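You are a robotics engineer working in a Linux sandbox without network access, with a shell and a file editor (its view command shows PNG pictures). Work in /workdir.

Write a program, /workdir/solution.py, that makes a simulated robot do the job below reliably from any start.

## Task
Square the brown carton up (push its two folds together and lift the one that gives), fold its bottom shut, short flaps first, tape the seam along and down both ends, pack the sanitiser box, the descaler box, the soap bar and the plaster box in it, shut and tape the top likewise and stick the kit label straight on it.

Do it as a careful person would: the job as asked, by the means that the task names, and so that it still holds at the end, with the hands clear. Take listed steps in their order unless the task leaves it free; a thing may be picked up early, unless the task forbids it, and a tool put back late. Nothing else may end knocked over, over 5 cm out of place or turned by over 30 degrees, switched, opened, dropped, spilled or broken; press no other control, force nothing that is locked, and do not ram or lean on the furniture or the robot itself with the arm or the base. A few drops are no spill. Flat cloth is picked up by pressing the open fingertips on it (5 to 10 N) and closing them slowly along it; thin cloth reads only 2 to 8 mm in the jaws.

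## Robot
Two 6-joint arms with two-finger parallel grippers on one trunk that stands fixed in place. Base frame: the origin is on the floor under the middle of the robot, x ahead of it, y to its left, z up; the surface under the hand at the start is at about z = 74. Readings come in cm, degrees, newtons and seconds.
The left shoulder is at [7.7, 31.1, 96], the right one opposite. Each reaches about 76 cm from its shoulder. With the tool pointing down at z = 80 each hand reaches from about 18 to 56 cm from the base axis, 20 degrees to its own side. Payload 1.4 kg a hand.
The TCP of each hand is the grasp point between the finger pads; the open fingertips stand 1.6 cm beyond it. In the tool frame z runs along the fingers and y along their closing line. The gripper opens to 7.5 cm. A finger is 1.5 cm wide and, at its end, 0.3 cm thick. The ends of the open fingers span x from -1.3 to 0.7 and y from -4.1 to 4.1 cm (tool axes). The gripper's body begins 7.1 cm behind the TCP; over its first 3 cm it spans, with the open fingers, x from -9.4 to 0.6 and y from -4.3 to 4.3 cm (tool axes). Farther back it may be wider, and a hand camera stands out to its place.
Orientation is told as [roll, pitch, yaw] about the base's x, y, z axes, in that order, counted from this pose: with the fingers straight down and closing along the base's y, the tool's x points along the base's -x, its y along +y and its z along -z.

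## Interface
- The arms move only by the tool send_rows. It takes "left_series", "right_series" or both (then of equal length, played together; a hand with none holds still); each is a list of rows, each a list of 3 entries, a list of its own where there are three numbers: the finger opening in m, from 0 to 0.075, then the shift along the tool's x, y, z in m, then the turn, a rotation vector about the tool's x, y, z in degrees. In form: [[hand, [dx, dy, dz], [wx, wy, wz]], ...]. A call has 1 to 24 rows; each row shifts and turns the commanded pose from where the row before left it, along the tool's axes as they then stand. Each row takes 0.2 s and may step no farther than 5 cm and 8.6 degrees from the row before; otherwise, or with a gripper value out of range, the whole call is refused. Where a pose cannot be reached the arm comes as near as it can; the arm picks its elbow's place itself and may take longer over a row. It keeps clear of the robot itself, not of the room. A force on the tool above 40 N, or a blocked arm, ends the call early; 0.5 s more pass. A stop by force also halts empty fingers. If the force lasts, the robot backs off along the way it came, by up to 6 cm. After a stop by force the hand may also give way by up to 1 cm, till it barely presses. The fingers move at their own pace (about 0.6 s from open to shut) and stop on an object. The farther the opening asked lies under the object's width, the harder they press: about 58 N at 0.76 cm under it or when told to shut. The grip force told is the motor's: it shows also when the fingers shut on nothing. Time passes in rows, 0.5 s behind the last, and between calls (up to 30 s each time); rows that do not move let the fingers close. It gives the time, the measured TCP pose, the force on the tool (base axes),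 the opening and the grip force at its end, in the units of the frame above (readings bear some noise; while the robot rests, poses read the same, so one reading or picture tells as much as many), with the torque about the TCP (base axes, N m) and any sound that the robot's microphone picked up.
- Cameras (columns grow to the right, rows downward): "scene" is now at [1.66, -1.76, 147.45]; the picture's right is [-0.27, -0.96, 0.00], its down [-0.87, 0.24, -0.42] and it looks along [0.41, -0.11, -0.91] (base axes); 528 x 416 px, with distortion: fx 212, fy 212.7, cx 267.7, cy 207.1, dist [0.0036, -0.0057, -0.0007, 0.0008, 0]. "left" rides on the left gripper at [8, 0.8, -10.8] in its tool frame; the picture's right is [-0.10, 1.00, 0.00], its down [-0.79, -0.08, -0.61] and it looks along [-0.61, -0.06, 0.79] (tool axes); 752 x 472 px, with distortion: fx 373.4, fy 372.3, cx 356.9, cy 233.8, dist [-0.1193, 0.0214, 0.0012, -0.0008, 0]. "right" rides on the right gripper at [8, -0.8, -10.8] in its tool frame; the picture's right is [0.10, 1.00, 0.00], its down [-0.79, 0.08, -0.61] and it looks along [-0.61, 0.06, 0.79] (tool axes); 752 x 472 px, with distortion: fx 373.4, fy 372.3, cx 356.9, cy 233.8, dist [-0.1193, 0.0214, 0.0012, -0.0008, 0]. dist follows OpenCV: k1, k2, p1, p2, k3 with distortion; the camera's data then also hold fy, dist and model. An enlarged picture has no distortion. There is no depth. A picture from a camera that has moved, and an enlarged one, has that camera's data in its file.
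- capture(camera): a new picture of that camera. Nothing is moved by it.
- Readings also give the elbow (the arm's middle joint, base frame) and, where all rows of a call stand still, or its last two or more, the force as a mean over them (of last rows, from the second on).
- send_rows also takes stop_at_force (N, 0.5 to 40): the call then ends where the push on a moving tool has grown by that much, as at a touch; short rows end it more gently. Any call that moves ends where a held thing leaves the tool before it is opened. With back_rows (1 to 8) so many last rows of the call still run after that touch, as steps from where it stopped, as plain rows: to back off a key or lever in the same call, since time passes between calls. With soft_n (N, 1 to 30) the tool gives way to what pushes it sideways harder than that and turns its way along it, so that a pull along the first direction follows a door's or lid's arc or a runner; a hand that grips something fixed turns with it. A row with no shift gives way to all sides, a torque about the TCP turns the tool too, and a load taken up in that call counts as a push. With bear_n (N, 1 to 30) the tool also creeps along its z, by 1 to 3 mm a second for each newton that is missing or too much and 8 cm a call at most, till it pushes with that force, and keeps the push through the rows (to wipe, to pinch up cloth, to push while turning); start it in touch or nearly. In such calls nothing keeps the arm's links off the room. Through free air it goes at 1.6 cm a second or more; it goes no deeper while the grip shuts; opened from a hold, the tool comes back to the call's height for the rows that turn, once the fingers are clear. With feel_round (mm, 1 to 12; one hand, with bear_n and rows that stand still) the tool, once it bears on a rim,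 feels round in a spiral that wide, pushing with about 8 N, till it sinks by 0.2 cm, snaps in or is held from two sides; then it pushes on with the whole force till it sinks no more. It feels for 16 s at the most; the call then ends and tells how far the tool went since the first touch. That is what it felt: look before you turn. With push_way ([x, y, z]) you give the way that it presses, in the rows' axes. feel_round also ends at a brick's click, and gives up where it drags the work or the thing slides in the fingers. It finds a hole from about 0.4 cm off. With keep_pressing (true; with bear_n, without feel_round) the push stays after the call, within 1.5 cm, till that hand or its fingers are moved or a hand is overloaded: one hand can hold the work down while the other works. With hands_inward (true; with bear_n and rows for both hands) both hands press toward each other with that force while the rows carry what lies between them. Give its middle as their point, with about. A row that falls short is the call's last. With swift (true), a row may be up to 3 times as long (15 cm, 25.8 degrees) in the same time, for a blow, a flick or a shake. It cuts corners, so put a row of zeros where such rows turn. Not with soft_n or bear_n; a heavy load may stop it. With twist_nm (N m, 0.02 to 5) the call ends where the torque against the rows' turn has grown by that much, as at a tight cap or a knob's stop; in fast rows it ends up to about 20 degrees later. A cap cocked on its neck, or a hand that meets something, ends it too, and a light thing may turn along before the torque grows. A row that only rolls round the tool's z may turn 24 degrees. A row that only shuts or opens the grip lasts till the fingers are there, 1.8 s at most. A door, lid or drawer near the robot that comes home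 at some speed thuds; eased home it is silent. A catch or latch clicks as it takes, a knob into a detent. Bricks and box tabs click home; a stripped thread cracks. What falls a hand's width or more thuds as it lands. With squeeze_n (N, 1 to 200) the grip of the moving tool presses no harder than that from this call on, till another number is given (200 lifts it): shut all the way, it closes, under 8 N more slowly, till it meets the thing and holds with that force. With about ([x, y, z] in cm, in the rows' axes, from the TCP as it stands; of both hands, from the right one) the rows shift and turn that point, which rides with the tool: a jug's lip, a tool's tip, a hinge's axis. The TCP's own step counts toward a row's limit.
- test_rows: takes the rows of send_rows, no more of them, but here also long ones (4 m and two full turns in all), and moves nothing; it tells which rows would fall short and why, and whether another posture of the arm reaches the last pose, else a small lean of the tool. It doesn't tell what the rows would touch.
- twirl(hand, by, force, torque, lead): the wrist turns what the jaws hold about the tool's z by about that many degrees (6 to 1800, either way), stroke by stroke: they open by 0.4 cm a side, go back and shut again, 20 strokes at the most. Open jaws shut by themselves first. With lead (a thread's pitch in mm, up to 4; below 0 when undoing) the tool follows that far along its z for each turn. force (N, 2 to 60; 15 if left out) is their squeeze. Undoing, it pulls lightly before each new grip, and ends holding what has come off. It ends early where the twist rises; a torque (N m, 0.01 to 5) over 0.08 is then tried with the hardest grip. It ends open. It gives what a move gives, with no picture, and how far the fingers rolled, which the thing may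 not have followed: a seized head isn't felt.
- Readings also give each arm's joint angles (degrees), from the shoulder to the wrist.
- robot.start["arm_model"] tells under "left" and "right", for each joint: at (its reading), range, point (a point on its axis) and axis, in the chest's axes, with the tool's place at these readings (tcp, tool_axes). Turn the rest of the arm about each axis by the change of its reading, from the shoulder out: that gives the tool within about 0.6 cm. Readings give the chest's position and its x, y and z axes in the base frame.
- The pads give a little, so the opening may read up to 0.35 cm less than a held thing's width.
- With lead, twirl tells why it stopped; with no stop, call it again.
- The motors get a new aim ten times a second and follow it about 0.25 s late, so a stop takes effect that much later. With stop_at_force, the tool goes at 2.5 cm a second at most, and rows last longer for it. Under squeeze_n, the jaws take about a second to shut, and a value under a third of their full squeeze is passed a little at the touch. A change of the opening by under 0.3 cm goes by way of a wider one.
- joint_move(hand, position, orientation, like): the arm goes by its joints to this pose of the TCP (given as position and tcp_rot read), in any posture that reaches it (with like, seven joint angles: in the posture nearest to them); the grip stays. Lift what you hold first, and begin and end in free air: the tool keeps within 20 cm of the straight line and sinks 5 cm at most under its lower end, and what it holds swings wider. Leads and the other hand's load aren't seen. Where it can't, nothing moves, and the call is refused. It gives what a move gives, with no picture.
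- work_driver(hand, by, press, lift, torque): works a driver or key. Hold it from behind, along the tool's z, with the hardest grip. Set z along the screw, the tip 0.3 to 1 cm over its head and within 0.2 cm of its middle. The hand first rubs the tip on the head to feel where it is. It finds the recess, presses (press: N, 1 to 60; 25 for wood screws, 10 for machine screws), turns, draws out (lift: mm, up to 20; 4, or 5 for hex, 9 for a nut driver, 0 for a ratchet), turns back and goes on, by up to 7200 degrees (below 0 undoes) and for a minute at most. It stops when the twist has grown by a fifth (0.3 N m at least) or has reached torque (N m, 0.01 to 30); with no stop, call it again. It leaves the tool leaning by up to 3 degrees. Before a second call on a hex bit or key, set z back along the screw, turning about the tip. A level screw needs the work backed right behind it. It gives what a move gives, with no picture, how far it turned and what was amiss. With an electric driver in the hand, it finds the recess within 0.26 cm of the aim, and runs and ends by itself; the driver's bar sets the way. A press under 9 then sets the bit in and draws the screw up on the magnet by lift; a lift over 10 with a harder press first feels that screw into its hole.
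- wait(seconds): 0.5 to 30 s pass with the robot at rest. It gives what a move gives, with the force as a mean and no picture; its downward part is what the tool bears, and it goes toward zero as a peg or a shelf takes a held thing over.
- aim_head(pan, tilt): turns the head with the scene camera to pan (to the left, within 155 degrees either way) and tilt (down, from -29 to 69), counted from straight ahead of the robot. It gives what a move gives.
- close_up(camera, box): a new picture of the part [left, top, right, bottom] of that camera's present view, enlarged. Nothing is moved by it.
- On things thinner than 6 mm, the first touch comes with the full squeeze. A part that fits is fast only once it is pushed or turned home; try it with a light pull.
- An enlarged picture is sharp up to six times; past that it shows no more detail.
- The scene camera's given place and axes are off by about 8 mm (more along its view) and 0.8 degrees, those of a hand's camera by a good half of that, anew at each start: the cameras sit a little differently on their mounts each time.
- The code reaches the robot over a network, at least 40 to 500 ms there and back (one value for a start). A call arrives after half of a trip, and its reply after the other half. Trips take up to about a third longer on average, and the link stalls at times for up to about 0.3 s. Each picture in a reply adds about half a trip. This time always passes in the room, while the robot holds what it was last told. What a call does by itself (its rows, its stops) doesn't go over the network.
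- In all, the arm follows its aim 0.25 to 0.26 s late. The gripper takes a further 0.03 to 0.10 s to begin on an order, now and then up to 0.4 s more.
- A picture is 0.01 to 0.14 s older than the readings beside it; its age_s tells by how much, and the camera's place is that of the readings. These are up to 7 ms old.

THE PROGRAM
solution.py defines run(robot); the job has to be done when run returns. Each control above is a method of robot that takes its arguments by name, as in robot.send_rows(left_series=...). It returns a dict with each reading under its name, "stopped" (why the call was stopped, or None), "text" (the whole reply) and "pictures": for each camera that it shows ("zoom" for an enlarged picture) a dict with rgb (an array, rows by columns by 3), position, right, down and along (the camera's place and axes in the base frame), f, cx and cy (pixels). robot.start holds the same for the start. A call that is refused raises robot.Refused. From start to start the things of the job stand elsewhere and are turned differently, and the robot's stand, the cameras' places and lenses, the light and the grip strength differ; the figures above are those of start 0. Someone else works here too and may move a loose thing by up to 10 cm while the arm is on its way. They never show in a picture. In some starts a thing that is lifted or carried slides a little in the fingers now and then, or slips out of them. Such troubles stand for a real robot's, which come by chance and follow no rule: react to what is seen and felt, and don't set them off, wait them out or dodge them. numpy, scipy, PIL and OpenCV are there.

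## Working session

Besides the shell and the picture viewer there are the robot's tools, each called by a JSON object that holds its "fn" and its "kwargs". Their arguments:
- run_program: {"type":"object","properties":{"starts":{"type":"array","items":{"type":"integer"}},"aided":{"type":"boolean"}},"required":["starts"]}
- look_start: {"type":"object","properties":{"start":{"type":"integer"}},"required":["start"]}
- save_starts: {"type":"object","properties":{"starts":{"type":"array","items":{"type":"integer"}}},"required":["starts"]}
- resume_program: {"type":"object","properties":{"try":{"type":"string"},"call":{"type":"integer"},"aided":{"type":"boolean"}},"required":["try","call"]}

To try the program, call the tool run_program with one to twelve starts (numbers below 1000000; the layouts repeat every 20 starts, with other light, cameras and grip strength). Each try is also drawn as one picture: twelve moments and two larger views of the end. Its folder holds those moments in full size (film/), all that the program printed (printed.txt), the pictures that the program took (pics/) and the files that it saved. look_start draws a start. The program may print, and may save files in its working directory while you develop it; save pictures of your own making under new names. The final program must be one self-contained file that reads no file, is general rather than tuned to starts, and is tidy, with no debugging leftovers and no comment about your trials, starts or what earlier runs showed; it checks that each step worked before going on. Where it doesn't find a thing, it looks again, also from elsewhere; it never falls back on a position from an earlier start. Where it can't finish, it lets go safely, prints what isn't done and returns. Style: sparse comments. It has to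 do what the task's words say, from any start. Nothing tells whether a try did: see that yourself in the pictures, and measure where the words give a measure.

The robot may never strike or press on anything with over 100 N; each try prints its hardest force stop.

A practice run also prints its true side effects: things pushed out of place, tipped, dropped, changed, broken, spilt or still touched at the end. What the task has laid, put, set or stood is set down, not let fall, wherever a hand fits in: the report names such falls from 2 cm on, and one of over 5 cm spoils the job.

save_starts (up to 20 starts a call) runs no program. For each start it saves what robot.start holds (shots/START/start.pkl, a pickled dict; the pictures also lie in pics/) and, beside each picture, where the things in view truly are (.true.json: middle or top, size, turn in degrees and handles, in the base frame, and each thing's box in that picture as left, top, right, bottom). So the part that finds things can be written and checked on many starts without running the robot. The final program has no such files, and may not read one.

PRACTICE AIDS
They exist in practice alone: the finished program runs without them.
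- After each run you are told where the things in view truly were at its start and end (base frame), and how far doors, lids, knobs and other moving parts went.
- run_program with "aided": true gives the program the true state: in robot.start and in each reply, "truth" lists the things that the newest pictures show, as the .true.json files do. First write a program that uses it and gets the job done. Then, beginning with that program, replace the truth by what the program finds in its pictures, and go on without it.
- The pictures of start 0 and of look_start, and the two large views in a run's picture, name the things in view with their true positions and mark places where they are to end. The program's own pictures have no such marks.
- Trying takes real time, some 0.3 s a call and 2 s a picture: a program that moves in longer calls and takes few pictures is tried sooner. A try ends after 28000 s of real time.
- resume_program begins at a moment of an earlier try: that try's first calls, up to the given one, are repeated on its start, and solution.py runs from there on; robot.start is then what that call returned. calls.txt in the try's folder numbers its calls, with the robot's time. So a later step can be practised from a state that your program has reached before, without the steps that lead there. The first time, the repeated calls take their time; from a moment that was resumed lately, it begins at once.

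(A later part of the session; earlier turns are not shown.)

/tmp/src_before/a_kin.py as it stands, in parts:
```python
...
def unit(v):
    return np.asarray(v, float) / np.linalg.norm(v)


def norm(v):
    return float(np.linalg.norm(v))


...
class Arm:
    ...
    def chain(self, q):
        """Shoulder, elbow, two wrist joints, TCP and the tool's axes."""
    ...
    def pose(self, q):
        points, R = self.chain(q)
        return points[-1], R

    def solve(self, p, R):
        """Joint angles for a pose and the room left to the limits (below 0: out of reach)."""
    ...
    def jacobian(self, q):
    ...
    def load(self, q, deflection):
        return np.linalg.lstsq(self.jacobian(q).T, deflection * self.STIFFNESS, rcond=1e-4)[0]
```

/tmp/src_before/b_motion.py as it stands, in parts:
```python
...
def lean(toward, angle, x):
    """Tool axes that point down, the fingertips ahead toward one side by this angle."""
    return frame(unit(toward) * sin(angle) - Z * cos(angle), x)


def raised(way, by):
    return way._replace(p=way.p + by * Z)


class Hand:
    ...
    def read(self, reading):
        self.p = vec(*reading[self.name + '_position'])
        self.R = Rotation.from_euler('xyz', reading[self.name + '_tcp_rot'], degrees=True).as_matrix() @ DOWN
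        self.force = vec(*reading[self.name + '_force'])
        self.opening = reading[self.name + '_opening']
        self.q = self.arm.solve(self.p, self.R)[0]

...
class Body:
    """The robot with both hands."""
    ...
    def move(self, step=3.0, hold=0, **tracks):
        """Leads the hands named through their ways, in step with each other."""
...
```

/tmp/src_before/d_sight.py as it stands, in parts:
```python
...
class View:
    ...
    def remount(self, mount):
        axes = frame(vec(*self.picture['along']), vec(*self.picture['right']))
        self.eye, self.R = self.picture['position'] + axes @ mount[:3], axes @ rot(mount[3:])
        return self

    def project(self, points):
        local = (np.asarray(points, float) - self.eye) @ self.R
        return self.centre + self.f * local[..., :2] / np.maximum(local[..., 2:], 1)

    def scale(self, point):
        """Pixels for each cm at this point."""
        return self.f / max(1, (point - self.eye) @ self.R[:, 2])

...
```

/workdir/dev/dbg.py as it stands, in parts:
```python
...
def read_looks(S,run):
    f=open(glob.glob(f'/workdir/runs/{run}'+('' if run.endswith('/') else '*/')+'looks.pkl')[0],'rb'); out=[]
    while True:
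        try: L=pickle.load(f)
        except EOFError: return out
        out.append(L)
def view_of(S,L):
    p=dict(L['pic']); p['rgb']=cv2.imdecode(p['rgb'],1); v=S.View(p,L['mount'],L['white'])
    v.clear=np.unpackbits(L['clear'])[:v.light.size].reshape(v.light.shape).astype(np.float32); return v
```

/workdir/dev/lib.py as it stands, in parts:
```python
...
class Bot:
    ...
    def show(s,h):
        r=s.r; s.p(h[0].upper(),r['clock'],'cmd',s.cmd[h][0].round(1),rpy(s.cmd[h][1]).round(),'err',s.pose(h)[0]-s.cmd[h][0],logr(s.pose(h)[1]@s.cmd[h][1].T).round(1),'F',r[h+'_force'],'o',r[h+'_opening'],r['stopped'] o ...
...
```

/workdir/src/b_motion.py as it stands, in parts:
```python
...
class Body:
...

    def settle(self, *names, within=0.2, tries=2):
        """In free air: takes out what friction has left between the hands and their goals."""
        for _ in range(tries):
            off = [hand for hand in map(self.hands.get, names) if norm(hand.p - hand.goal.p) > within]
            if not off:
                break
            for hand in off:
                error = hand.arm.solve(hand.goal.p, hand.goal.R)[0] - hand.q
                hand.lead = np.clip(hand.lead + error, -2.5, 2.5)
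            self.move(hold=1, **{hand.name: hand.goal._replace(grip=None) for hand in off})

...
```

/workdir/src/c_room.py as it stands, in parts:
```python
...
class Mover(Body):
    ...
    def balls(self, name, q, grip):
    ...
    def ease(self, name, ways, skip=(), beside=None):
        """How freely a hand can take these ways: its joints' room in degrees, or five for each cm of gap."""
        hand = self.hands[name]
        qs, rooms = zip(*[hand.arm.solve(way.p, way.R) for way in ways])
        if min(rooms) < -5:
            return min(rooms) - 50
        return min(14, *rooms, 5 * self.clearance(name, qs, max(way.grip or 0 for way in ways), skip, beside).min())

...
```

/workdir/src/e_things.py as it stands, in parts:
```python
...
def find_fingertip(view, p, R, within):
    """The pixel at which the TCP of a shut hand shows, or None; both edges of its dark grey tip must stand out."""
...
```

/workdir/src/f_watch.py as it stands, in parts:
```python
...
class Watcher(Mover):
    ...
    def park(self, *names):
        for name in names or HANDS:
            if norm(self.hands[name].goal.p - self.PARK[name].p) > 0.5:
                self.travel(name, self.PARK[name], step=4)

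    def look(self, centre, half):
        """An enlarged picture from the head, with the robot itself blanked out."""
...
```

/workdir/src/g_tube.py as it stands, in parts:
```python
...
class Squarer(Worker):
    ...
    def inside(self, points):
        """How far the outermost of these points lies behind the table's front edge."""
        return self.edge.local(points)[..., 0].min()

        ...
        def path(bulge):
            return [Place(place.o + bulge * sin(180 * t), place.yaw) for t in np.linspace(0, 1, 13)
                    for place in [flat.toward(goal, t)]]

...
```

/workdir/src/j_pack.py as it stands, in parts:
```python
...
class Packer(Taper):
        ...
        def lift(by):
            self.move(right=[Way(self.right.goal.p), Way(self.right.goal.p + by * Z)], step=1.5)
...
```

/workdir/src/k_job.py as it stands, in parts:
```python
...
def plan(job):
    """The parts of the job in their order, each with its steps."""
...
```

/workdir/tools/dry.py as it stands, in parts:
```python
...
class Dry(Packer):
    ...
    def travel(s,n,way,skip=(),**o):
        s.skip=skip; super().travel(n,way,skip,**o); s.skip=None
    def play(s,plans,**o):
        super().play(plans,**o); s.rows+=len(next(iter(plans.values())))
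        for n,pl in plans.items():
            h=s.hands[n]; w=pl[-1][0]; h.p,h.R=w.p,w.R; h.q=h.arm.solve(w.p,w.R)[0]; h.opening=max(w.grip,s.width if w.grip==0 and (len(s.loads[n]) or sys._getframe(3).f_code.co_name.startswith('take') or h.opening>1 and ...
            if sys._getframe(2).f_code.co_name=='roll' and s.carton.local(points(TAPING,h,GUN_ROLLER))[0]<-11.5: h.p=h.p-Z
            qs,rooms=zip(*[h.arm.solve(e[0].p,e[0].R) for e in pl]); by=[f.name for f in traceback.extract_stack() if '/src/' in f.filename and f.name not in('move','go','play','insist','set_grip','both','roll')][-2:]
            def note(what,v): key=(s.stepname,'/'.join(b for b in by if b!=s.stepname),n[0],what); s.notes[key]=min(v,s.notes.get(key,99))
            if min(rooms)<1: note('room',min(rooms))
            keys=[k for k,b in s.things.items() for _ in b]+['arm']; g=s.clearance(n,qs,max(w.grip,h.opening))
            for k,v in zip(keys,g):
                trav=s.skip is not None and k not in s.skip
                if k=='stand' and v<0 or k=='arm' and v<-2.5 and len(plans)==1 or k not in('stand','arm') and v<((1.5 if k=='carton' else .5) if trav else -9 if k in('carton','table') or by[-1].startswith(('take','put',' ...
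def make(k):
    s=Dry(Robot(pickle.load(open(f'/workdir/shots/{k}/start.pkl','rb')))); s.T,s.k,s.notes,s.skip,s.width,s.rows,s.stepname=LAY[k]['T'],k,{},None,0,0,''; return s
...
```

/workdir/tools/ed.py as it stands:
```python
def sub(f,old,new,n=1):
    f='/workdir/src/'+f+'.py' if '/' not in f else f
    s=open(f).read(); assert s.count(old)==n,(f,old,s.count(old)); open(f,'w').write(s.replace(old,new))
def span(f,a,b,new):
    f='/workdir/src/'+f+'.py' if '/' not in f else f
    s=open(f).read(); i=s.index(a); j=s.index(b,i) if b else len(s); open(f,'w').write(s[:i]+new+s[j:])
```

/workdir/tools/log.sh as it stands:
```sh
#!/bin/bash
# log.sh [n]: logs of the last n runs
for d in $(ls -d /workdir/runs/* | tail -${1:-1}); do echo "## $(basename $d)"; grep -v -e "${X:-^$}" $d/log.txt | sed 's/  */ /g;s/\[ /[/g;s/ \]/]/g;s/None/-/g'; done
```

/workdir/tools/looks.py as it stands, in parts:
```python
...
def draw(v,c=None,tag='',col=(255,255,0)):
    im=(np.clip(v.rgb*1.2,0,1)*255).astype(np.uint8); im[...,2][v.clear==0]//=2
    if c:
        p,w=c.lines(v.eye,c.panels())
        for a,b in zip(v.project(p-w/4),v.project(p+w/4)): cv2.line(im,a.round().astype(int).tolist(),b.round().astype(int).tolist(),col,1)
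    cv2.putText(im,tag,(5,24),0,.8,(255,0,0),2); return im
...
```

```bash
cd /workdir; tools/log.sh | cut -c1-160
```

```text
## 102_start6
resumed /workdir/runs/101_start6/states.pkl 2
== end call 26 t 0
 flat#1 lyi [43 -16 -70 4 0 0 0 0] m=0.95 err [-0.5 0.1 -0.1] -0.0 2.0 [-, 0, -, 0]
 flat#3 lyi [46 -20 -80 4 0 0 0 0] m=0.95 err [-0.5 -0. -0.1] -0.1 2.0 [-, 0, -, 0]
lead 6 9.2 12.0 [0.1 5.7 2. 4.4 0.6 0.5] [-3.8 3.2 12.2] [0.2 -0.6 1.6]
lead 9 11.9 16.2 [0. 6.9 2.8 6.5 0.8 0.4] [-1.4 2. 15.2] [0.1 -0.6 1.5]
lead 10 12.7 17.5 [-0. 7.2 3.2 7.1 0.8 0.4] [-1.4 2.6 17.3] [0.1 -0.6 1.5]
lead 11 13.6 18.9 [-0. 7.6 3.5 7.7 0.8 0.3] [-2. 3.4 17.] [0. -0.7 1.4]
lead 12 14.4 19.8 [0. 7.6 4.6 7.5 0.8 0.4] [-4. 4.3 18.4] [0.1 -0.6 1.3]
 46 L [45.2 -19. 76.1] err [0.4 -0.8 2.] [-2. -1. 0.] F [-1. 2. 5.] o 0.0 bw=178 C[45.9 -18.6 71.9] -80 up[1. 0.2 0.]
STOP 13 stopped in row 1 (left hand): the arm was blocked (hand on something o
lead 16 8.3 10.2 [-0.3 7.1 3.3 -0.2 0.4 -0.5] [-1.1 0.8 22.8] [-0.8 0.3 0.1]
lead 17 8.7 10.9 [-0.3 7.4 3.5 0. 0.6 -0.4] [-0.9 0.9 22.8] [-0.8 0.3 0.1]
lead 18 9.1 11.4 [-0.3 7.7 3.7 0.1 0.5 -0.4] [-0.5 0.1 23.8] [-0.8 0.3 0.1]
lead 20 9.8 12.3 [-0.4 8.1 4.3 -0. 0.6 -0.5] [-1.9 0.5 26.2] [-0.9 0.4 -0.1]
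lead 23 10.9 14.1 [-0.3 9.1 4.5 0.4 0.7 -0.4] [1.8 -0.5 27.5] [-1. 0.5 -0.2]
lead 9 8.8 12.0 [-0.4 5.6 2.2 2.4 -7.7 1.2] [-2. 4.7 7.2] [-0.1 -0.8 1.8]
lead 10 9.6 13.1 [-0.4 6. 2.4 2.7 -8.4 1.4] [-1.5 3.5 9.2] [-0.1 -0.8 1.8]
lead 11 10.3 14.2 [-0.4 6.4 2.5 3.1 -9.2 1.6] [-1.2 3.4 9.6] [-0. -0.8 1.8]
lead 12 11.0 15.4 [-0.4 6.8 2.6 3.6 -10. 1.9] [-1.3 4.4 8.3] [-0. -0.8 1.8]
lead 13 11.7 16.5 [-0.4 7.2 2.8 3.9 -10.7 2.] [-2.6 3.2 8.1] [-0. -0.8 1.8]
lead 14 12.5 17.6 [-0.4 7.6 3. 4.2 -11.4 2.2] [-1.6 3. 8.6] [-0. -0.8 1.8]
lead 15 13.2 18.7 [-0.4 8. 3.2 4.5 -12.2 2.4] [-2. 3. 7.8] [-0. -0.8 1.8]
lead 16 13.9 19.8 [-0.4 8.4 3.5 4.8 -12.9 2.6] [-1.4 3.2 9.2] [-0. -0.8 1.8]
lead 17 14.6 20.9 [-0.4 8.8 3.7 5.2 -13.6 2.8] [-1.5 2.5 9.7] [-0. -0.8 1.8]
lead 18 15.4 22.0 [-0.4 9.2 3.9 5.5 -14.3 3.] [-1.5 3.4 9.5] [-0. -0.8 1.8]
lead 20 16.8 24.2 [-0.4 10. 4.3 6.1 -15.8 3.4] [-1.7 4. 9.6] [-0. -0.8 1.8]
lead 23 18.9 27.5 [-0.4 11.1 4.9 7.1 -18. 4.] [-1.7 3.2 8.7] [-0. -0.8 1.8]
 flat#4 lyi [46 -20 -80 4 0 0 0 0] m=0.95 err [-0.4 -0. -0.1] -0.0 2.0 [-, 0, -, 0]
R [38.8 -20.2 22.3] lean 12 12 F [-0.5 0.3 0.4] dq [0.1 -0.2 1.1 -0.9 1. 1.4]
R [35.9 -17.2 18.2] lean 9 10 F [0.6 -0.6 0.6] dq [-0.2 0. 0.8 -1.1 1.2 1.2]
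R [32.8 -15. 14.3] lean 7 7 F [0.2 0. 0.6] dq [-0.1 -0. 1.3 -1.4 1.3 1.2]
R [29.3 -13.4 10.2] lean 4 5 F [-0.6 -1. 1.2] dq [-0. 0. 1.2 -1. 1.3 1.3]
R [25.7 -12.9 6.4] lean 2 2 F [0. -0.1 0.3] dq [-0.1 -0.1 1.2 -0.8 1.4 0.8]
R [22.1 -13.4 2.9] lean 1 0 F [0.8 -0.3 0.3] dq [-0.2 0.1 1.5 -1.5 1.3 0.9]
R [22.2 -13. 2.8] lean 0 0 F [0.2 -0.7 0.] dq [-0.3 -0. 1.5 -0.8 1.2 -0.1]
R [22.1 -13.9 0.2] lean 5 0 F [-3.7 -2.5 7.4] dq [-0.1 1. -0.2 -4.3 0.9 1.]
R [22. -13.8 0.2] lean 5 0 F [-6.4 -3.4 6.4] dq [-0. 0.7 -0.8 -7.1 -0.5 1.4]
R [22. -13.7 0.2] lean 5 0 F [-6.7 -2.4 6.7] dq [0. 0.5 -0.8 -8.2 -0.9 1.5]
R [22. -13.7 0.3] lean 1 6 F [-5. -6.2 10.5] dq [-0.4 -0.5 0.6 -10.6 -3.1 0.6]
R [22. -13.7 0.4] lean 7 11 F [-6.8 -5.3 14.2] dq [-0.2 0.5 0.3 -11.5 -3.2 0.9]
R [22.1 -13.7 0.5] lean 12 17 F [-9.6 -7.4 23.7] dq [-0. 1.3 0.5 -13.3 -3.3 1.]
 103 R [34.7 -27.3 75.2] err [-1.8 0. 0.9] [0. 5. 0.] F [-0. -1. 0.] o 0.04 bw=178 C[45.9 -18.6 72.] -80 up[1. 0.2 0.]
a move was stopped: stopped in row 3 (right hand): the force on the tool passed its limit at 42 N (the readings are from after the stop); the commanded pose is 
```

```bash
cd /workdir; PYTHONPATH=tools python - <<'E'
from ed import *
sub('b_motion','''    def settle(self''','''    def touch(self, name, way, force=6):
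        """Goes toward a way until the hand meets something, and tells whether it did."""
        try:
            self.move(step=0.3, stop_at_force=force, **{name: way})
        except Trouble:
            if not self.reply.get('stopped'):
                raise
        return bool(self.reply['stopped'])

    def settle(self''')
E
cat > dev/probe.py <<'E'
import numpy as np, pickle
def hook(S,G,P,wrap):
    globals().update({k:v for k,v in S.__dict__.items() if not k.startswith('__')})
    def after(s):
        rng=np.random.default_rng(1); out=[]; eye=s.whole.eye
        for name,h in s.hands.items():
            sd=h.arm.side
            def sample(z):
                p=vec(rng.uniform(28,52),rng.uniform(-24,28) if sd<0 else rng.uniform(-52,-2),TABLE+z)
                R=lean(Rz(rng.uniform(-180,180))@X,rng.uniform(0,55),Rz(rng.uniform(-180,180))@X); return p,R
            ways=[]
            while len(ways)<22:
                p,R=sample(rng.uniform(4,20)); w=tip(p,R,grip=0)
                if s.ease(name,[w])<12: continue
                q=h.arm.solve(w.p,w.R)[0]; b=s.balls(name,q,0)[2*len(s.FINGER):]; d=unit(eye-p); r=b[:,:3]-p
                if (np.linalg.norm(np.cross(r,d),axis=1)-b[:,3]).min()<1.5 or abs(d@R[:,1])<.45: continue
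                foot=p-d*(p[2]-TABLE)/d[2]
                if s.gap([foot+k*d for k in (0,3,6,9)],('carton',))<3: continue
                ways.append((q,w))
            while ways:
                q,w=ways.pop(int(np.argmin([norm((q-h.q)*vec(2,2,2,1,1,1)) for q,_ in ways])))
                s.travel(name,w,hold=2,step=4); v=s.look(h.fingertip,vec(6,6,0)); out.append(dict(kind='see',name=name,k=G.k,q=h.q,p=h.p,R=h.R,lead=h.lead,j=s.reply.get(name+'_joint angles')))
            n=0
            while n<7:
                p,R=sample(0); w=tip(p,R,grip=0)
                if s.ease(name,[w,raised(w,4),raised(w,-2)],('table',))<11 or s.inside(p)<3: continue
                b=s.balls(name,h.arm.solve(w.p,w.R)[0],0)
                if (b[:,2]-b[:,3])[b[:,3]>.5].min()<TABLE+1.5: continue
                s.travel(name,raised(w,3),step=4); t=s.touch(name,raised(w,-2)); n+=1
                out.append(dict(kind='touch',name=name,q=h.q,p=h.p,R=h.R,hit=t,F=h.force))
                s.move(**{name:Way(h.p,force=-5*Z)},hold=2,step=1); out[-1].update(q2=h.q,F2=h.force)
                s.move(**{name:Way(h.p+5*Z)})
            s.park(name); pickle.dump(out,open('data.pkl','wb'))
    G.after=after
E
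```

```text
(no output)
```

{"fn": "run_program", "kwargs": {"starts": [6,0,15], "aided": true}}

```text
start 6: the program ran to its end; ended at 301 s after 175 calls; force stops 0; side effects: none; picture: runs/103_start6/film.png
truly, at the start (base frame, cm): brown carton middle [40.2, -8.7, 74.2], turned -70.0 degrees; sanitiser box middle [37.6, 23.8, 76.6], turned -93.0 degrees; brown carton inside top [36.0, -10.3, 81.3], turned -70.0 degrees; descaler box middle [37.5, 11.8, 76.3], turned -88.0 degrees; soap bar middle [29.2, 23.8, 76.1], turned -93.0 degrees; plaster box middle [29.1, 11.8, 76.2], turned -88.0 degrees; kit label middle [54.9, 15.2, 81.5], turned -120.0 degrees; brown carton left bottom flap middle [31.4, -8.7, 74.8], turned to 0.0 degrees (shut 90.0, open 0.0); brown carton front bottom flap middle [32.1, -11.7, 74.2], turned to 0.0 degrees (shut 90.0, open 0.0); stores board middle [33.3, 17.8, 74.4], turned -91.0 degrees; brown carton left wall middle [39.2, -5.9, 74.8], turned to 2.0 degrees (shut 90.0, open 0.0); brown carton back bottom flap middle [36.9, -24.8, 75.1], turned to 0.0 degrees (shut 90.0, open 0.0); brown carton back wall middle [45.0, -21.9, 75.1], turned to 178.0 degrees (shut 90.0, open 0.0); brown carton left top flap middle [46.9, -3.1, 74.8], turned to 0.0 degrees (shut 90.0, open 0.0); brown carton front top flap middle [48.3, -5.8, 74.2], turned to 0.0 degrees (shut 90.0, open 0.0); label feeder middle [58.2, 13.3, 77.7], turned -120.0 degrees
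truly, at the end (base frame, cm): brown carton middle [40.2, -8.7, 74.2], turned -70.0 degrees; sanitiser box middle [37.6, 23.8, 76.6], turned -93.0 degrees; brown carton inside top [36.0, -10.3, 81.3], turned -70.0 degrees; descaler box middle [37.5, 11.8, 76.3], turned -88.0 degrees; soap bar middle [29.2, 23.8, 76.1], turned -93.0 degrees; plaster box middle [29.1, 11.8, 76.2], turned -88.0 degrees; kit label middle [54.9, 15.2, 81.5], turned -120.0 degrees; red tape gun middle [46.9, -51.7, 76.9], turned -4.0 degrees; brown carton back bottom flap middle [36.9, -24.8, 75.1], turned to 0.0 degrees (shut 90.0, open 0.0); stores board middle [33.3, 17.8, 74.4], turned -91.0 degrees; brown carton back wall middle [45.0, -21.9, 75.1], turned to 178.0 degrees (shut 90.0, open 0.0); brown carton front bottom flap middle [32.1, -11.7, 74.2], turned to 0.0 degrees (shut 90.0, open 0.0)
truly, parts that move: brown carton left bottom flap turns from 90 (shut) to 0 (open) degrees: 0 at the start, 0 to 0 on the way, 0 at the end; brown carton front bottom flap turns from 90 (shut) to 0 (open) degrees: 0 at the start, 0 to 0 on the way, 0 at the end; brown carton left wall turns from 90 (shut) to 0 (open) degrees: 2 at the start, 2 to 2 on the way, 2 at the end; brown carton back bottom flap turns from 90 (shut) to 0 (open) degrees: 0 at the start, 0 to 0 on the way, 0 at the end; brown carton back wall turns from 90 (shut) to 0 (open) degrees: 178 at the start, 178 to 178 on the way, 178 at the end; brown carton left top flap turns from 90 (shut) to 0 (open) degrees: 0 at the start, 0 to 0 on the way, 0 at the end; brown carton front top flap turns from 90 (shut) to 0 (open) degrees: 0 at the start, 0 to 0 on the way, 0 at the end; brown carton back top flap turns from 90 (shut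) to 0 (open) degrees: 0 at the start, 0 to 0 on the way, 0 at the end

start 0: the program ran to its end; ended at 344 s after 173 calls; force stops 0; side effects: none; picture: runs/103_start0/film.png
truly, at the start (base frame, cm): brown carton middle [42.5, -13.9, 74.2], turned -89.0 degrees; sanitiser box middle [44.4, 17.3, 76.6], turned -95.0 degrees; brown carton inside top [38.1, -14.0, 81.3], turned -89.0 degrees; descaler box middle [43.9, 5.3, 76.3], turned -90.0 degrees; soap bar middle [36.0, 17.7, 76.1], turned -95.0 degrees; plaster box middle [35.5, 5.7, 76.2], turned -90.0 degrees; kit label middle [56.8, 11.8, 81.5], turned -113.0 degrees; brown carton left bottom flap middle [34.2, -11.1, 74.8], turned to 0.0 degrees (shut 90.0, open 0.0); brown carton front bottom flap middle [33.9, -14.1, 74.2], turned to 0.0 degrees (shut 90.0, open 0.0); brown carton left wall middle [42.5, -10.9, 74.8], turned to 2.0 degrees (shut 90.0, open 0.0); brown carton back bottom flap middle [34.2, -28.1, 75.1], turned to 0.0 degrees (shut 90.0, open 0.0); brown carton back wall middle [42.8, -27.9, 75.1], turned to 178.0 degrees (shut 90.0, open 0.0); brown carton left top flap middle [50.7, -10.8, 74.8], turned to 0.0 degrees (shut 90.0, open 0.0); brown carton front top flap middle [51.2, -13.8, 74.2], turned to 0.0 degrees (shut 90.0, open 0.0); brown carton back top flap middle [51.4, -27.8, 75.1], turned to 0.0 degrees (shut 90.0, open 0.0); stores board middle [40.0, 11.5, 74.4], turned -93.0 degrees
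truly, at the end (base frame, cm): sanitiser box middle [44.4, 17.3, 76.6], turned -95.0 degrees; brown carton inside top [38.1, -14.0, 81.3], turned -89.0 degrees; descaler box middle [43.9, 5.3, 76.3], turned -90.0 degrees; soap bar middle [36.0, 17.7, 76.1], turned -95.0 degrees; plaster box middle [35.5, 5.7, 76.2], turned -90.0 degrees; kit label middle [56.8, 11.8, 81.5], turned -113.0 degrees; brown carton right bottom flap middle [34.6, -31.1, 74.4], turned to -0.0 degrees (shut 90.0, open 0.0); brown carton back bottom flap middle [34.2, -28.1, 75.1], turned to 0.0 degrees (shut 90.0, open 0.0); red tape gun middle [46.8, -57.0, 76.9], turned -20.0 degrees; brown carton back wall middle [42.8, -27.9, 75.1], turned to 178.0 degrees (shut 90.0, open 0.0); brown carton back top flap middle [51.4, -27.8, 75.1], turned to 0.0 degrees (shut 90.0, open 0.0); brown carton front bottom flap middle [33.9, -14.1, 74.2], turned to 0.0 degrees (shut 90.0, open 0.0)
truly, parts that move: brown carton left bottom flap turns from 90 (shut) to 0 (open) degrees: 0 at the start, 0 to 0 on the way, 0 at the end; brown carton front bottom flap turns from 90 (shut) to 0 (open) degrees: 0 at the start, 0 to 0 on the way, 0 at the end; brown carton left wall turns from 90 (shut) to 0 (open) degrees: 2 at the start, 2 to 2 on the way, 2 at the end; brown carton back bottom flap turns from 90 (shut) to 0 (open) degrees: 0 at the start, 0 to 0 on the way, 0 at the end; brown carton back wall turns from 90 (shut) to 0 (open) degrees: 178 at the start, 178 to 178 on the way, 178 at the end; brown carton left top flap turns from 90 (shut) to 0 (open) degrees: 0 at the start, 0 to 0 on the way, 0 at the end; brown carton front top flap turns from 90 (shut) to 0 (open) degrees: 0 at the start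, 0 to 0 on the way, 0 at the end; brown carton back top flap turns from 90 (shut) to 0 (open) degrees: 0 at the start, 0 to 0 on the way, 0 at the end

start 15: the program ran to its end; ended at 311 s after 175 calls; force stops 0; side effects: none; picture: runs/103_start15/film.png
truly, at the start (base frame, cm): brown carton middle [36.4, -11.2, 74.2], turned 14.0 degrees; sanitiser box middle [38.1, 30.1, 76.6], turned -95.0 degrees; brown carton inside top [37.5, -15.5, 81.3], turned 14.0 degrees; descaler box middle [37.6, 18.1, 76.3], turned -90.0 degrees; soap bar middle [29.7, 30.4, 76.1], turned -95.0 degrees; plaster box middle [29.2, 18.5, 76.2], turned -90.0 degrees; kit label middle [56.6, 21.0, 81.5], turned -119.0 degrees; stores board middle [33.6, 24.3, 74.4], turned -92.0 degrees; brown carton left top flap middle [31.5, -4.0, 74.8], turned to 0.0 degrees (shut 90.0, open 0.0); brown carton left wall middle [33.5, -11.9, 74.8], turned to 2.0 degrees (shut 90.0, open 0.0); brown carton front top flap middle [34.3, -2.8, 74.2], turned to 0.0 degrees (shut 90.0, open 0.0); brown carton left bottom flap middle [35.5, -19.9, 74.8], turned to 0.0 degrees (shut 90.0, open 0.0); brown carton front bottom flap middle [38.5, -19.6, 74.2], turned to 0.0 degrees (shut 90.0, open 0.0); brown carton back top flap middle [47.8, 0.6, 75.1], turned to 0.0 degrees (shut 90.0, open 0.0); label feeder middle [59.9, 19.1, 77.7], turned -119.0 degrees; brown carton right top flap middle [50.9, 1.0, 74.4], turned to -0.0 degrees (shut 90.0, open 0.0)
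truly, at the end (base frame, cm): brown carton middle [36.4, -11.2, 74.2], turned 14.0 degrees; sanitiser box middle [38.1, 30.1, 76.6], turned -95.0 degrees; brown carton inside top [37.5, -15.5, 81.3], turned 14.0 degrees; descaler box middle [37.6, 18.1, 76.3], turned -90.0 degrees; soap bar middle [29.7, 30.4, 76.1], turned -95.0 degrees; plaster box middle [29.2, 18.5, 76.2], turned -90.0 degrees; kit label middle [56.6, 21.0, 81.5], turned -119.0 degrees; red tape gun middle [46.0, -45.9, 76.9], turned 5.0 degrees; stores board middle [33.6, 24.3, 74.4], turned -92.0 degrees; brown carton left bottom flap middle [35.5, -19.9, 74.8], turned to 0.0 degrees (shut 90.0, open 0.0); brown carton front bottom flap middle [38.5, -19.6, 74.2], turned to 0.0 degrees (shut 90.0, open 0.0); brown carton left wall middle [33.5, -11.9, 74.8], turned to 2.0 degrees (shut 90.0, open 0.0)
truly, parts that move: brown carton left top flap turns from 90 (shut) to 0 (open) degrees: 0 at the start, 0 to 0 on the way, 0 at the end; brown carton left wall turns from 90 (shut) to 0 (open) degrees: 2 at the start, 2 to 2 on the way, 2 at the end; brown carton front top flap turns from 90 (shut) to 0 (open) degrees: 0 at the start, 0 to 0 on the way, 0 at the end; brown carton left bottom flap turns from 90 (shut) to 0 (open) degrees: 0 at the start, 0 to 0 on the way, 0 at the end; brown carton front bottom flap turns from 90 (shut) to 0 (open) degrees: 0 at the start, 0 to 0 on the way, 0 at the end; brown carton back top flap turns from 90 (shut) to 0 (open) degrees: 0 at the start, 0 to 0 on the way, 0 at the end; brown carton right top flap turns from 90 (shut) to 0 (open) degrees: -0 at the start, -0 to -0 on the way, -0 at the end; brown carton back bottom flap turns from 90 (shut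) to 0 (open) degrees: 0 at the start, 0 to 0 on the way, 0 at the end
```

```bash
cd /workdir; cat > tools/cal.py <<'E'
import sys; sys.path.insert(0,'/workdir/tools'); from looks import *; import pickle
ARMS={n:Arm(n) for n in HANDS}
TIPS=np.array([(x,y,1.6) for x in (.6,-.5) for y in (-.3,.3)])
def data(st):
    f=f'/tmp/cal{st}.pkl'
    try: return pickle.load(open(f,'rb'))
    except FileNotFoundError: pass
    D=pickle.load(open(f'/workdir/runs/103_start{st}/data.pkl','rb')); Ls={L['k']:L for L in dbg.read_looks(S,f'103_start{st}/')}; ims=[]
    for d in D:
        if d['kind']=='see':
            v=dbg.view_of(S,Ls[d['k']]); d['pixel']=find_fingertip(v,d['p'],d['R'],2.5); d['mount']=Ls[d['k']]['mount']
            im=draw(v); c=v.project(d['p']); 
            if d['pixel'] is not None:
                cv2.polylines(im,[cv2.convexHull((v.project(d['p']+FINGERTIP@d['R'].T)+d['pixel']-c).round().astype(np.int32))],1,(0,255,0),2)
            x,y=c.round().astype(int); ims.append(np.pad(im,((150,150),(150,150),(0,0)))[y+40:y+260,x+40:x+260])
            v.__dict__={k:x for k,x in v.__dict__.items() if k in('size','f','centre','eye','R','picture')}; v.picture={k:x for k,x in v.picture.items() if k!='rgb'}; d['view']=v
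    show(ims,11,name=f'cal{st}'); pickle.dump(D,open(f,'wb')); return D
def low(p,R): return (p+TIPS@R.T)[:,2].min()-TABLE
if __name__=='__main__':
  for st in 6,0,15:
    D=data(st); print('start',st)
    for n in HANDS:
        print(n[0],'touch',np.array([low(d['p'],d['R']) for d in D if d['kind']=='touch' and d['name']==n]),np.array([low(*ARMS[n].pose(d['q2'])) for d in D if d['kind']=='touch' and d['name']==n]),[int(d['hit']) for d in D if d['kind']=='touch' and d['name']==n])
        print(n[0],'see',np.array([norm(d['pixel']-d['view'].project(d['p']))/d['view'].scale(d['p']) if d['pixel'] is not None else -1 for d in D if d['kind']=='see' and d['name']==n]))
E
python tools/cal.py
```

```text
start 6
l touch [ 1.2 -0.1 -0.4 -0.  -0.4  0.2 -0.2] [ 1.1 -0.2 -0.5 -0.1 -0.5  0.1 -0.3] [1, 1, 1, 1, 1, 1, 1]
l see [0.2 0.4 0.5 0.3 0.4 0.3 0.5 0.5 0.7 1.  0.7 0.7 0.5 0.2 0.3 0.6 1.1 0.3 0.7 0.1 0.7 0.4]
r touch [ 0.1  0.1 -0.   0.3 -0.1 -0.  -0. ] [-0.   0.  -0.1  0.2 -0.2 -0.1 -0.1] [1, 1, 1, 1, 1, 1, 1]
r see [0.3 0.5 0.1 0.6 0.1 0.9 1.3 1.  0.8 0.5 0.2 0.2 0.4 0.4 0.8 0.7 0.5 0.2 0.2 0.4 0.6 0.6]
start 0
l touch [-0.1 -0.3 -0.3  0.  -0.5 -0.2 -0.1] [-0.1 -0.3 -0.3 -0.  -0.5 -0.2 -0.1] [1, 1, 1, 1, 1, 1, 1]
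l see [0.7 0.3 0.3 0.4 0.5 0.4 0.3 0.5 0.5 0.9 1.  0.5 1.  1.1 1.  1.  0.5 0.6 0.6 0.4 0.6 0.5]
r touch [0.  0.2 0.2 0.2 0.  0.2 0.1] [-0.   0.2  0.1  0.1 -0.   0.1  0. ] [1, 1, 1, 1, 1, 1, 1]
r see [0.5 0.2 0.7 0.7 0.6 0.5 0.6 0.4 0.2 0.6 0.6 0.7 0.4 0.5 0.2 0.6 0.3 0.3 0.4 0.3 0.2 0.3]
start 15
l touch [-0.   0.   0.1  0.   0.2  0.1 -0. ] [-0.1  0.   0.   0.   0.1  0.  -0.2] [1, 1, 1, 1, 1, 1, 1]
l see [0.2 0.  0.2 0.2 0.1 0.3 0.2 0.2 0.2 0.3 0.4 0.1 0.1 0.2 0.2 0.2 0.4 0.5 0.1 0.3 0.3 0.3]
r touch [-0.1  0.4 -0.3 -0.2  0.  -0.1  0.1] [-0.2  0.3 -0.4 -0.2 -0.1 -0.1 -0.1] [1, 1, 1, 1, 1, 1, 1]
r see [0.6 0.6 0.5 0.3 0.3 0.5 0.4 0.4 0.3 0.4 1.  0.4 0.3 0.2 0.6 0.4 0.6 0.5 0.3 0.5 0.3 0.6]
```

View /workdir/view/cal6.png

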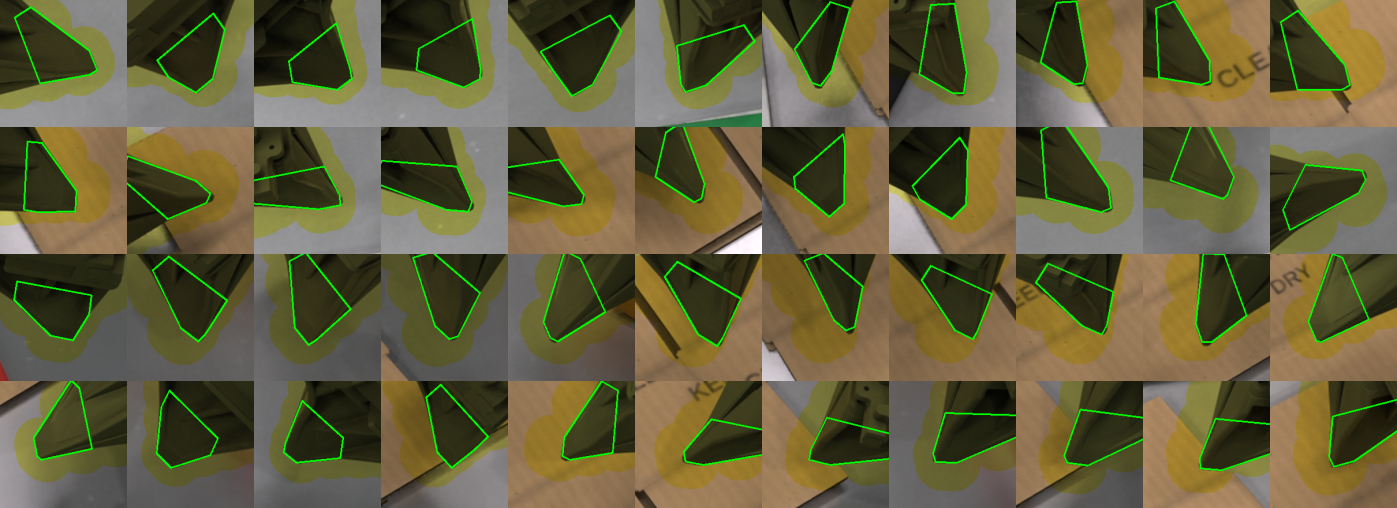

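```bash
cd /workdir; cat > /tmp/c2.py <<'E'
import sys; sys.path.insert(0,'/workdir/tools'); from cal import *
def true(d,x,model):
    i=HANDS.index(d['name']); a=ARMS[d['name']]; q=d['q']+x[6+6*i:12+6*i]
    if model>=2:
        (sh,el,be,wr,p),R=a.chain(q); J=a.jacobian(q)
        g=(J.T@np.r_[-Z*10,np.cross(wr+R@vec(2,0,6)-p,-Z*10)])/100
        q=q+g*x[18:24]
    return a.pose(q)
for st in 6,0,15:
    D=data(st); see=[d for d in D if d['kind']=='see' and d['pixel'] is not None]; to=[d for d in D if d['kind']=='touch']
    for model in 0,1,2:
        def res(x):
            r=[]
            for d in see:
                p,R=true(d,x,model); v=d['view']; t=d['p']+1.0*d['R'][:,2]; v.remount(d['mount']); px=d['pixel']+v.project(t)-v.project(d['p'])
                v.remount(x[:6]); r+=list((v.project(p+1.0*R[:,2])-px)/v.scale(p)/.15)
            r+=[low(*true(d,x,model))/.15 for d in to]
            return np.r_[r,x/np.r_[.6,.6,.9,.7,.7,.7,np.tile(vec(.7,.7,.7,2,2,2)*(1 if model else 1e-3),2),.3,.3,.3,2,2,2]]
        f=optimize.least_squares(res,np.zeros(24),loss='soft_l1',x_scale='jac'); r=res(f.x)*.15; n=2*len(see)
        print(st,model,'see rms %.2f med %.2f touch rms %.2f'%(np.sqrt(np.mean(r[:n]**2)),np.median(abs(r[:n])),np.sqrt(np.mean(r[n:n+len(to)]**2))),f.x[:6],*([f.x[6:12],f.x[12:18]] if model else []),*([f.x[18:]] if model>1 else []))
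    print(see[0]['mount'],to[0]['q'],to[0]['p'],to[0]['R'][:,2])
E
python /tmp/c2.py
```

```text
6 0 see rms 0.40 med 0.24 touch rms 0.36 [ 0.7 -0.5  0.1 -0.1 -0.  -0.5]
6 1 see rms 0.12 med 0.07 touch rms 0.28 [ 0.3 -0.3 -0.4 -0.7  0.5 -0.5] [-0.5 -0.1  0.8  2.2 -2.2  0.4] [-0.   0.2  0.3  2.5  1.5  0.9]
6 2 see rms 0.11 med 0.07 touch rms 0.28 [ 0.3 -0.1 -0.3 -0.6  0.6 -0.4] [-0.4 -0.3  0.5  1.9 -2.3  0.4] [-0.  -0.1  0.3  2.1  1.7  1.2] [ 0.   0.   0.2 -0.   0.4  0.4]
[ 0.5 -0.2 -0.   0.2  0.2 -0.6] [ 52.   34.5 110.7  28.9  91.7 -28.4] [29.2  4.5 76.8] [ 0.1 -0.1 -1. ]
0 0 see rms 0.28 med 0.19 touch rms 0.22 [-3.1  0.2  1.6 -0.2  1.7  0.9]
0 1 see rms 0.13 med 0.08 touch rms 0.13 [-1.   0.1  1.7 -0.   1.   2.2] [ 2.  -0.1 -0.5 -1.4  0.7 -0.7] [-2.3  0.1 -0.   1.5 -1.6  1.1]
0 2 see rms 0.10 med 0.07 touch rms 0.09 [-1.   0.   1.8 -0.2  1.   2.2] [ 2.1 -1.3 -0.1 -2.3  1.  -0.2] [-2.3 -1.   0.3  1.2 -1.7  1.1] [0.  0.2 0.1 0.2 0.4 0.4]
[-0.7  0.2  1.2 -0.2  0.1  1.6] [ -2.2  28.6 126.8  25.5  88.4  53.6] [33.4 27.  75.5] [-0. -0. -1.]
15 0 see rms 0.21 med 0.14 touch rms 0.16 [-0.8 -0.3  1.1  0.3  1.2 -0. ]
15 1 see rms 0.11 med 0.07 touch rms 0.10 [-0.9  0.1  1.1  0.2  1.4  0.3] [ 0.3 -0.1  0.4  0.2 -0.5 -1.3] [-0.8 -0.1  0.4  1.4 -0.6  1.8]
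15 2 see rms 0.09 med 0.06 touch rms 0.10 [-1.   0.2  1.2  0.2  1.5  0.2] [ 0.3 -0.5  0.2  0.4 -0.6 -1. ] [-0.6 -0.7  0.3  1.5 -0.7  2.2] [0.  0.1 0.1 0.3 0.9 0.2]
[ 0.1 -0.2  1.2  0.2  0.5  0.3] [ 28.8  54.5  80.9  40.  115.   -7.8] [46.8 16.2 75.6] [ 0.3  0.3 -0.9]
```

```bash
cd /workdir; cat > /tmp/c3.py <<'E'
import sys; sys.path.insert(0,'/workdir/tools'); from dry import *
import cal
v=cal.data(6)[0]['view']; v.remount(np.zeros(6)); eye=v.eye.copy()
try: task=pickle.load(open('/tmp/task.pkl','rb'))
except FileNotFoundError:
    s=make(2); task=[]; old=s.play
    def play(plans,**o):
        old(plans,**o)
        for n,pl in plans.items():
            if s.skip is None and pl[-1][0].p[2]<99: task.append((n,s.hands[n].q,s.stepname))
    s.play=play
    for step in [x for _,p in plan(s) for x in p]: s.stepname=step[0].__name__; step[0](*step[1:])
    pickle.dump(task,open('/tmp/task.pkl','wb'))
s=make(2); A=cal.ARMS
def jac(f): 
    f0=f(np.zeros(18)); return np.array([(f(e*.01)-f0)/.01 for e in np.eye(18)]).T
def tipof(n,q,x): i=HANDS.index(n); p,R=A[n].pose(q+x[6+6*i:12+6*i]); return p+1.2*R[:,2]
def Jsee(n,q): return jac(lambda x:v.remount(x[:6]).project(tipof(n,q,x))/v.scale(tipof(n,q,0*x)))
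def Jtouch(n,q): return jac(lambda x:tipof(n,q,x)[2:])
def Jtask(n,q):
    t=tipof(n,q,np.zeros(18)); px=v.remount(np.zeros(6)).project(t)
    return jac(lambda x:tipof(n,q,x)-v.remount(x[:6]).lift(px,t[2]))
T=np.array([Jtask(n,q) for n,q,_ in task[::3]]); W=np.einsum('nij,nik->jk',T,T)/len(T)
P0=np.diag(1/np.r_[.6,.6,.9,.7,.7,.7,np.tile([.9,.5,.5,1.7,1.5,1.3],2)]**2)
def report(I,tag):
    C=np.linalg.inv(I); e=np.sqrt(np.einsum('nij,jk,nik->ni',T,C,T)); print(tag,'rms xyz',np.round(np.sqrt((e**2).mean(0))*10,1),'mm; max',np.round(e.max(0)*10,1),'wrist',np.sqrt(np.diag(C))[[9,10,11,15,16,17]])
report(P0,'prior')
s.things['x']=[Block(vec(50,0,74),np.eye(3),vec(50,100,9)),Block(vec(73,0,100),np.eye(3),vec(15,100,40)),Block(vec(40,-90,100),np.eye(3),vec(60,20,60))]
rng=np.random.default_rng(0); C=[]
while len(C)<1200:
    q=np.round(vec(rng.uniform(-25,55),rng.uniform(-10,70),rng.uniform(40,160),rng.uniform(-60,70),rng.uniform(35,145),rng.uniform(-100,100))/5)*5
    p,R=A[RIGHT].pose(q); t=p+1.4*R[:,2]
    if not(26<t[0]<50 and 86<t[2]<104 and -R[2,2]>.45): continue
    if s.ease(RIGHT,[Way(p,R,grip=0)],('arm',))<13: continue
    ok=1
    for n in HANDS:
        p,R=A[n].pose(q); t=p+1.4*R[:,2]; b=s.balls(n,q,0)[2*len(s.FINGER):]; d=unit(eye-t); foot=t-d*(t[2]-TABLE)/d[2]
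        ok&=(np.linalg.norm(np.cross(b[:,:3]-t,d),axis=1)-b[:,3]).min()>2.5 and abs(d@R[:,1])>.5 and 35<foot[0]<58 and abs(foot[1])<46
    if ok: J=[Jsee(n,q) for n in HANDS]; C.append((q,sum(j.T@j for j in J)/.15**2))
cost=lambda I:np.trace(W@np.linalg.inv(I))
for N in 6,8,10:
    pick=[]
    for it in range(3*N):
        if len(pick)==N: pick.pop(0)
        I=P0+sum(C[k][1] for k in pick); pick.append(min((k for k in range(len(C)) if k not in pick),key=lambda k:cost(I+C[k][1])))
    I=P0+sum(C[k][1] for k in pick); report(I,N)
    J=[Jtouch(n,A[n].solve(*tip(vec(*p),R)[:2])[0]) for n,p,R in ((LEFT,(45,-17,75),lean(vec(.6,-.8,0),35,-X)),(RIGHT,(40,-24,75),DOWN))]
    report(I+sum(j.T@j for j in J)/.2**2,'  +1 touch each')
    if N==8:
        for k in pick: q=C[k][0]; p,R=A[RIGHT].pose(q); print('   ',q.astype(int).tolist(),p,R[:,2])
E
python /tmp/c3.py
```

```text
Traceback (most recent call last):
  File "/tmp/c3.py", line 4, in <module>
    try: task=pickle.load(open('/tmp/task.pkl','rb'))
                          ~~~~^^^^^^^^^^^^^^^^^^^^^^
FileNotFoundError: [Errno 2] No such file or directory: '/tmp/task.pkl'

During handling of the above exception, another exception occurred:

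Traceback (most recent call last):
  File "/tmp/c3.py", line 12, in <module>
    for step in [x for _,p in plan(s) for x in p]: s.stepname=step[0].__name__; step[0](*step[1:])
                                                                                ~~~~~~~^^^^^^^^^^^
  File "/workdir/src/i_tape.py", line 179, in tape
    self.ready_gun()
    ~~~~~~~~~~~~~~^^
  File "/workdir/src/i_tape.py", line 98, in ready_gun
    self.shift_gun(self.choose_rest())
    ~~~~~~~~~~~~~~^^^^^^^^^^^^^^^^^^^^
  File "/workdir/src/i_tape.py", line 89, in shift_gun
    self.take_gun(SHIFTING, 3)
    ~~~~~~~~~~~~~^^^^^^^^^^^^^
  File "/workdir/tools/dry.py", line 33, in take_gun
    def take_gun(s,*a): s.width=2.17; super().take_gun(*a)
                                      ~~~~~~~~~~~~~~~~^^^^
  File "/workdir/src/i_tape.py", line 69, in take_gun
    raise Trouble("the gun's handle is not in the jaws")
sol.Trouble: the gun's handle is not in the jaws
```

```bash
cd /workdir; python - <<'E'
s=open('/tmp/c3.py').read()
s=s.replace("old=s.play","old=S.Body.play").replace("def play(plans,**o):\n        old(plans,**o)","def play(s,plans,**o):\n        old(s,plans,**o)").replace("s.hands[n].q,s.stepname","s.hands[n].arm.solve(*pl[-1][0][:2])[0],s.stepname").replace("s.play=play","S.Body.play=play")
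open('/tmp/c3.py','w').write(s)
E
python /tmp/c3.py 2>&1 | tail -22
```

```text
prior rms xyz [15.7 14.4  5.6] mm; max [17.7 18.8  8.8] wrist [1.7 1.5 1.3 1.7 1.5 1.3]
6 rms xyz [2.2 5.1 1.9] mm; max [3.  9.  2.4] wrist [0.7 0.5 1.2 0.7 0.5 1.2]
  +1 touch each rms xyz [2.  5.1 1.5] mm; max [2.8 9.  1.9] wrist [0.6 0.5 1.2 0.6 0.5 1.2]
8 rms xyz [2.  5.  1.7] mm; max [2.8 8.7 2.2] wrist [0.6 0.4 0.9 0.6 0.4 0.9]
  +1 touch each rms xyz [1.9 5.  1.4] mm; max [2.7 8.7 1.7] wrist [0.6 0.4 0.9 0.5 0.4 0.9]
    [0, 30, 85, 70, 95, 80] [ 43.1 -27.1  89.8] [-0.1 -0.1 -1. ]
    [55, 40, 60, 30, 55, 45] [ 28.7  23.5 103.1] [-0.1  0.8 -0.5]
    [25, -5, 100, 65, 70, -20] [ 30.3 -14.  102.6] [ 0.1  0.4 -0.9]
    [-25, 40, 80, 65, 45, -45] [ 44.6 -37.5  88.1] [ 0.2  0.7 -0.7]
    [-15, 0, 120, 70, 35, 80] [ 32.5 -20.4 102.3] [ 0.1  0.8 -0.6]
    [40, 50, 75, 0, 60, 20] [46.2 16.3 88.3] [ 0.2  0.8 -0.5]
    [50, -5, 155, -30, 70, -95] [29.6  0.5 92.1] [ 0.3  0.8 -0.5]
    [45, 55, 60, 15, 55, -10] [43.5 20.1 89.1] [ 0.   0.8 -0.5]
10 rms xyz [1.9 4.9 1.5] mm; max [2.7 8.6 1.9] wrist [0.5 0.4 0.9 0.6 0.4 0.9]
  +1 touch each rms xyz [1.8 4.9 1.3] mm; max [2.6 8.6 1.7] wrist [0.5 0.4 0.9 0.5 0.4 0.9]
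```

```bash
cd /workdir; python - <<'E'
s=open('/tmp/c3.py').read()
s=s.replace("def Jsee(n,q): return jac(lambda x:v.remount(x[:6]).project(tipof(n,q,x))/v.scale(tipof(n,q,0*x)))","def Jsee(n,q): k=v.remount(np.zeros(6)).scale(tipof(n,q,np.zeros(18))); return jac(lambda x:v.remount(x[:6]).project(tipof(n,q,x))/k)")
s=s.replace("t=tipof(n,q,np.zeros(18)); px","t=tipof(n,q,np.zeros(18)); px")
s=s.replace("report(P0,'prior')","report(P0,'prior'); print(v.eye,v.R,v.f,v.centre)")
open('/tmp/c3.py','w').write(s)
E
python /tmp/c3.py 2>&1 | tail -22
```

```text
prior rms xyz [15.7 14.4  5.6] mm; max [17.7 18.8  8.8] wrist [1.7 1.5 1.3 1.7 1.5 1.3]
[  2.4  -1.5 148. ] [[-0.2 -0.8  0.5]
 [-1.   0.2 -0.1]
 [ 0.  -0.5 -0.9]] 2529.2 [1482.1  150.6]
6 rms xyz [1.8 1.3 2.3] mm; max [2.9 2.5 2.9] wrist [0.6 0.4 1.  0.6 0.5 1. ]
  +1 touch each rms xyz [1.5 1.2 1.5] mm; max [2.3 2.3 1.9] wrist [0.6 0.4 1.  0.5 0.5 1. ]
8 rms xyz [1.7 1.2 2. ] mm; max [2.6 2.5 2.5] wrist [0.6 0.5 0.9 0.6 0.5 0.9]
  +1 touch each rms xyz [1.5 1.1 1.4] mm; max [2.1 2.2 1.9] wrist [0.6 0.4 0.9 0.5 0.5 0.9]
    [-5, 30, 85, 70, 70, -70] [ 42.3 -31.4  89.7] [-0.1  0.3 -0.9]
    [55, 45, 80, 10, 50, -15] [30.  21.4 87.7] [-0.2  0.8 -0.5]
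    [-20, 35, 100, 60, 45, 95] [ 43.9 -28.   89. ] [ 0.1  0.7 -0.7]
    [0, 0, 100, 65, 70, 5] [ 34.8 -23.9 100.8] [ 0.2  0.3 -0.9]
    [55, 40, 60, 30, 55, 45] [ 28.7  23.5 103.1] [-0.1  0.8 -0.5]
    [45, 55, 70, 5, 55, 50] [39.6 21.1 87.6] [ 0.   0.8 -0.5]
    [25, -5, 100, 65, 70, -20] [ 30.3 -14.  102.6] [ 0.1  0.4 -0.9]
    [50, -5, 155, -30, 70, -95] [29.6  0.5 92.1] [ 0.3  0.8 -0.5]
10 rms xyz [1.5 1.  1.9] mm; max [2.4 2.  2.4] wrist [0.5 0.4 0.9 0.5 0.4 0.8]
  +1 touch each rms xyz [1.3 1.  1.4] mm; max [1.9 1.8 1.7] wrist [0.5 0.4 0.8 0.5 0.4 0.8]
```

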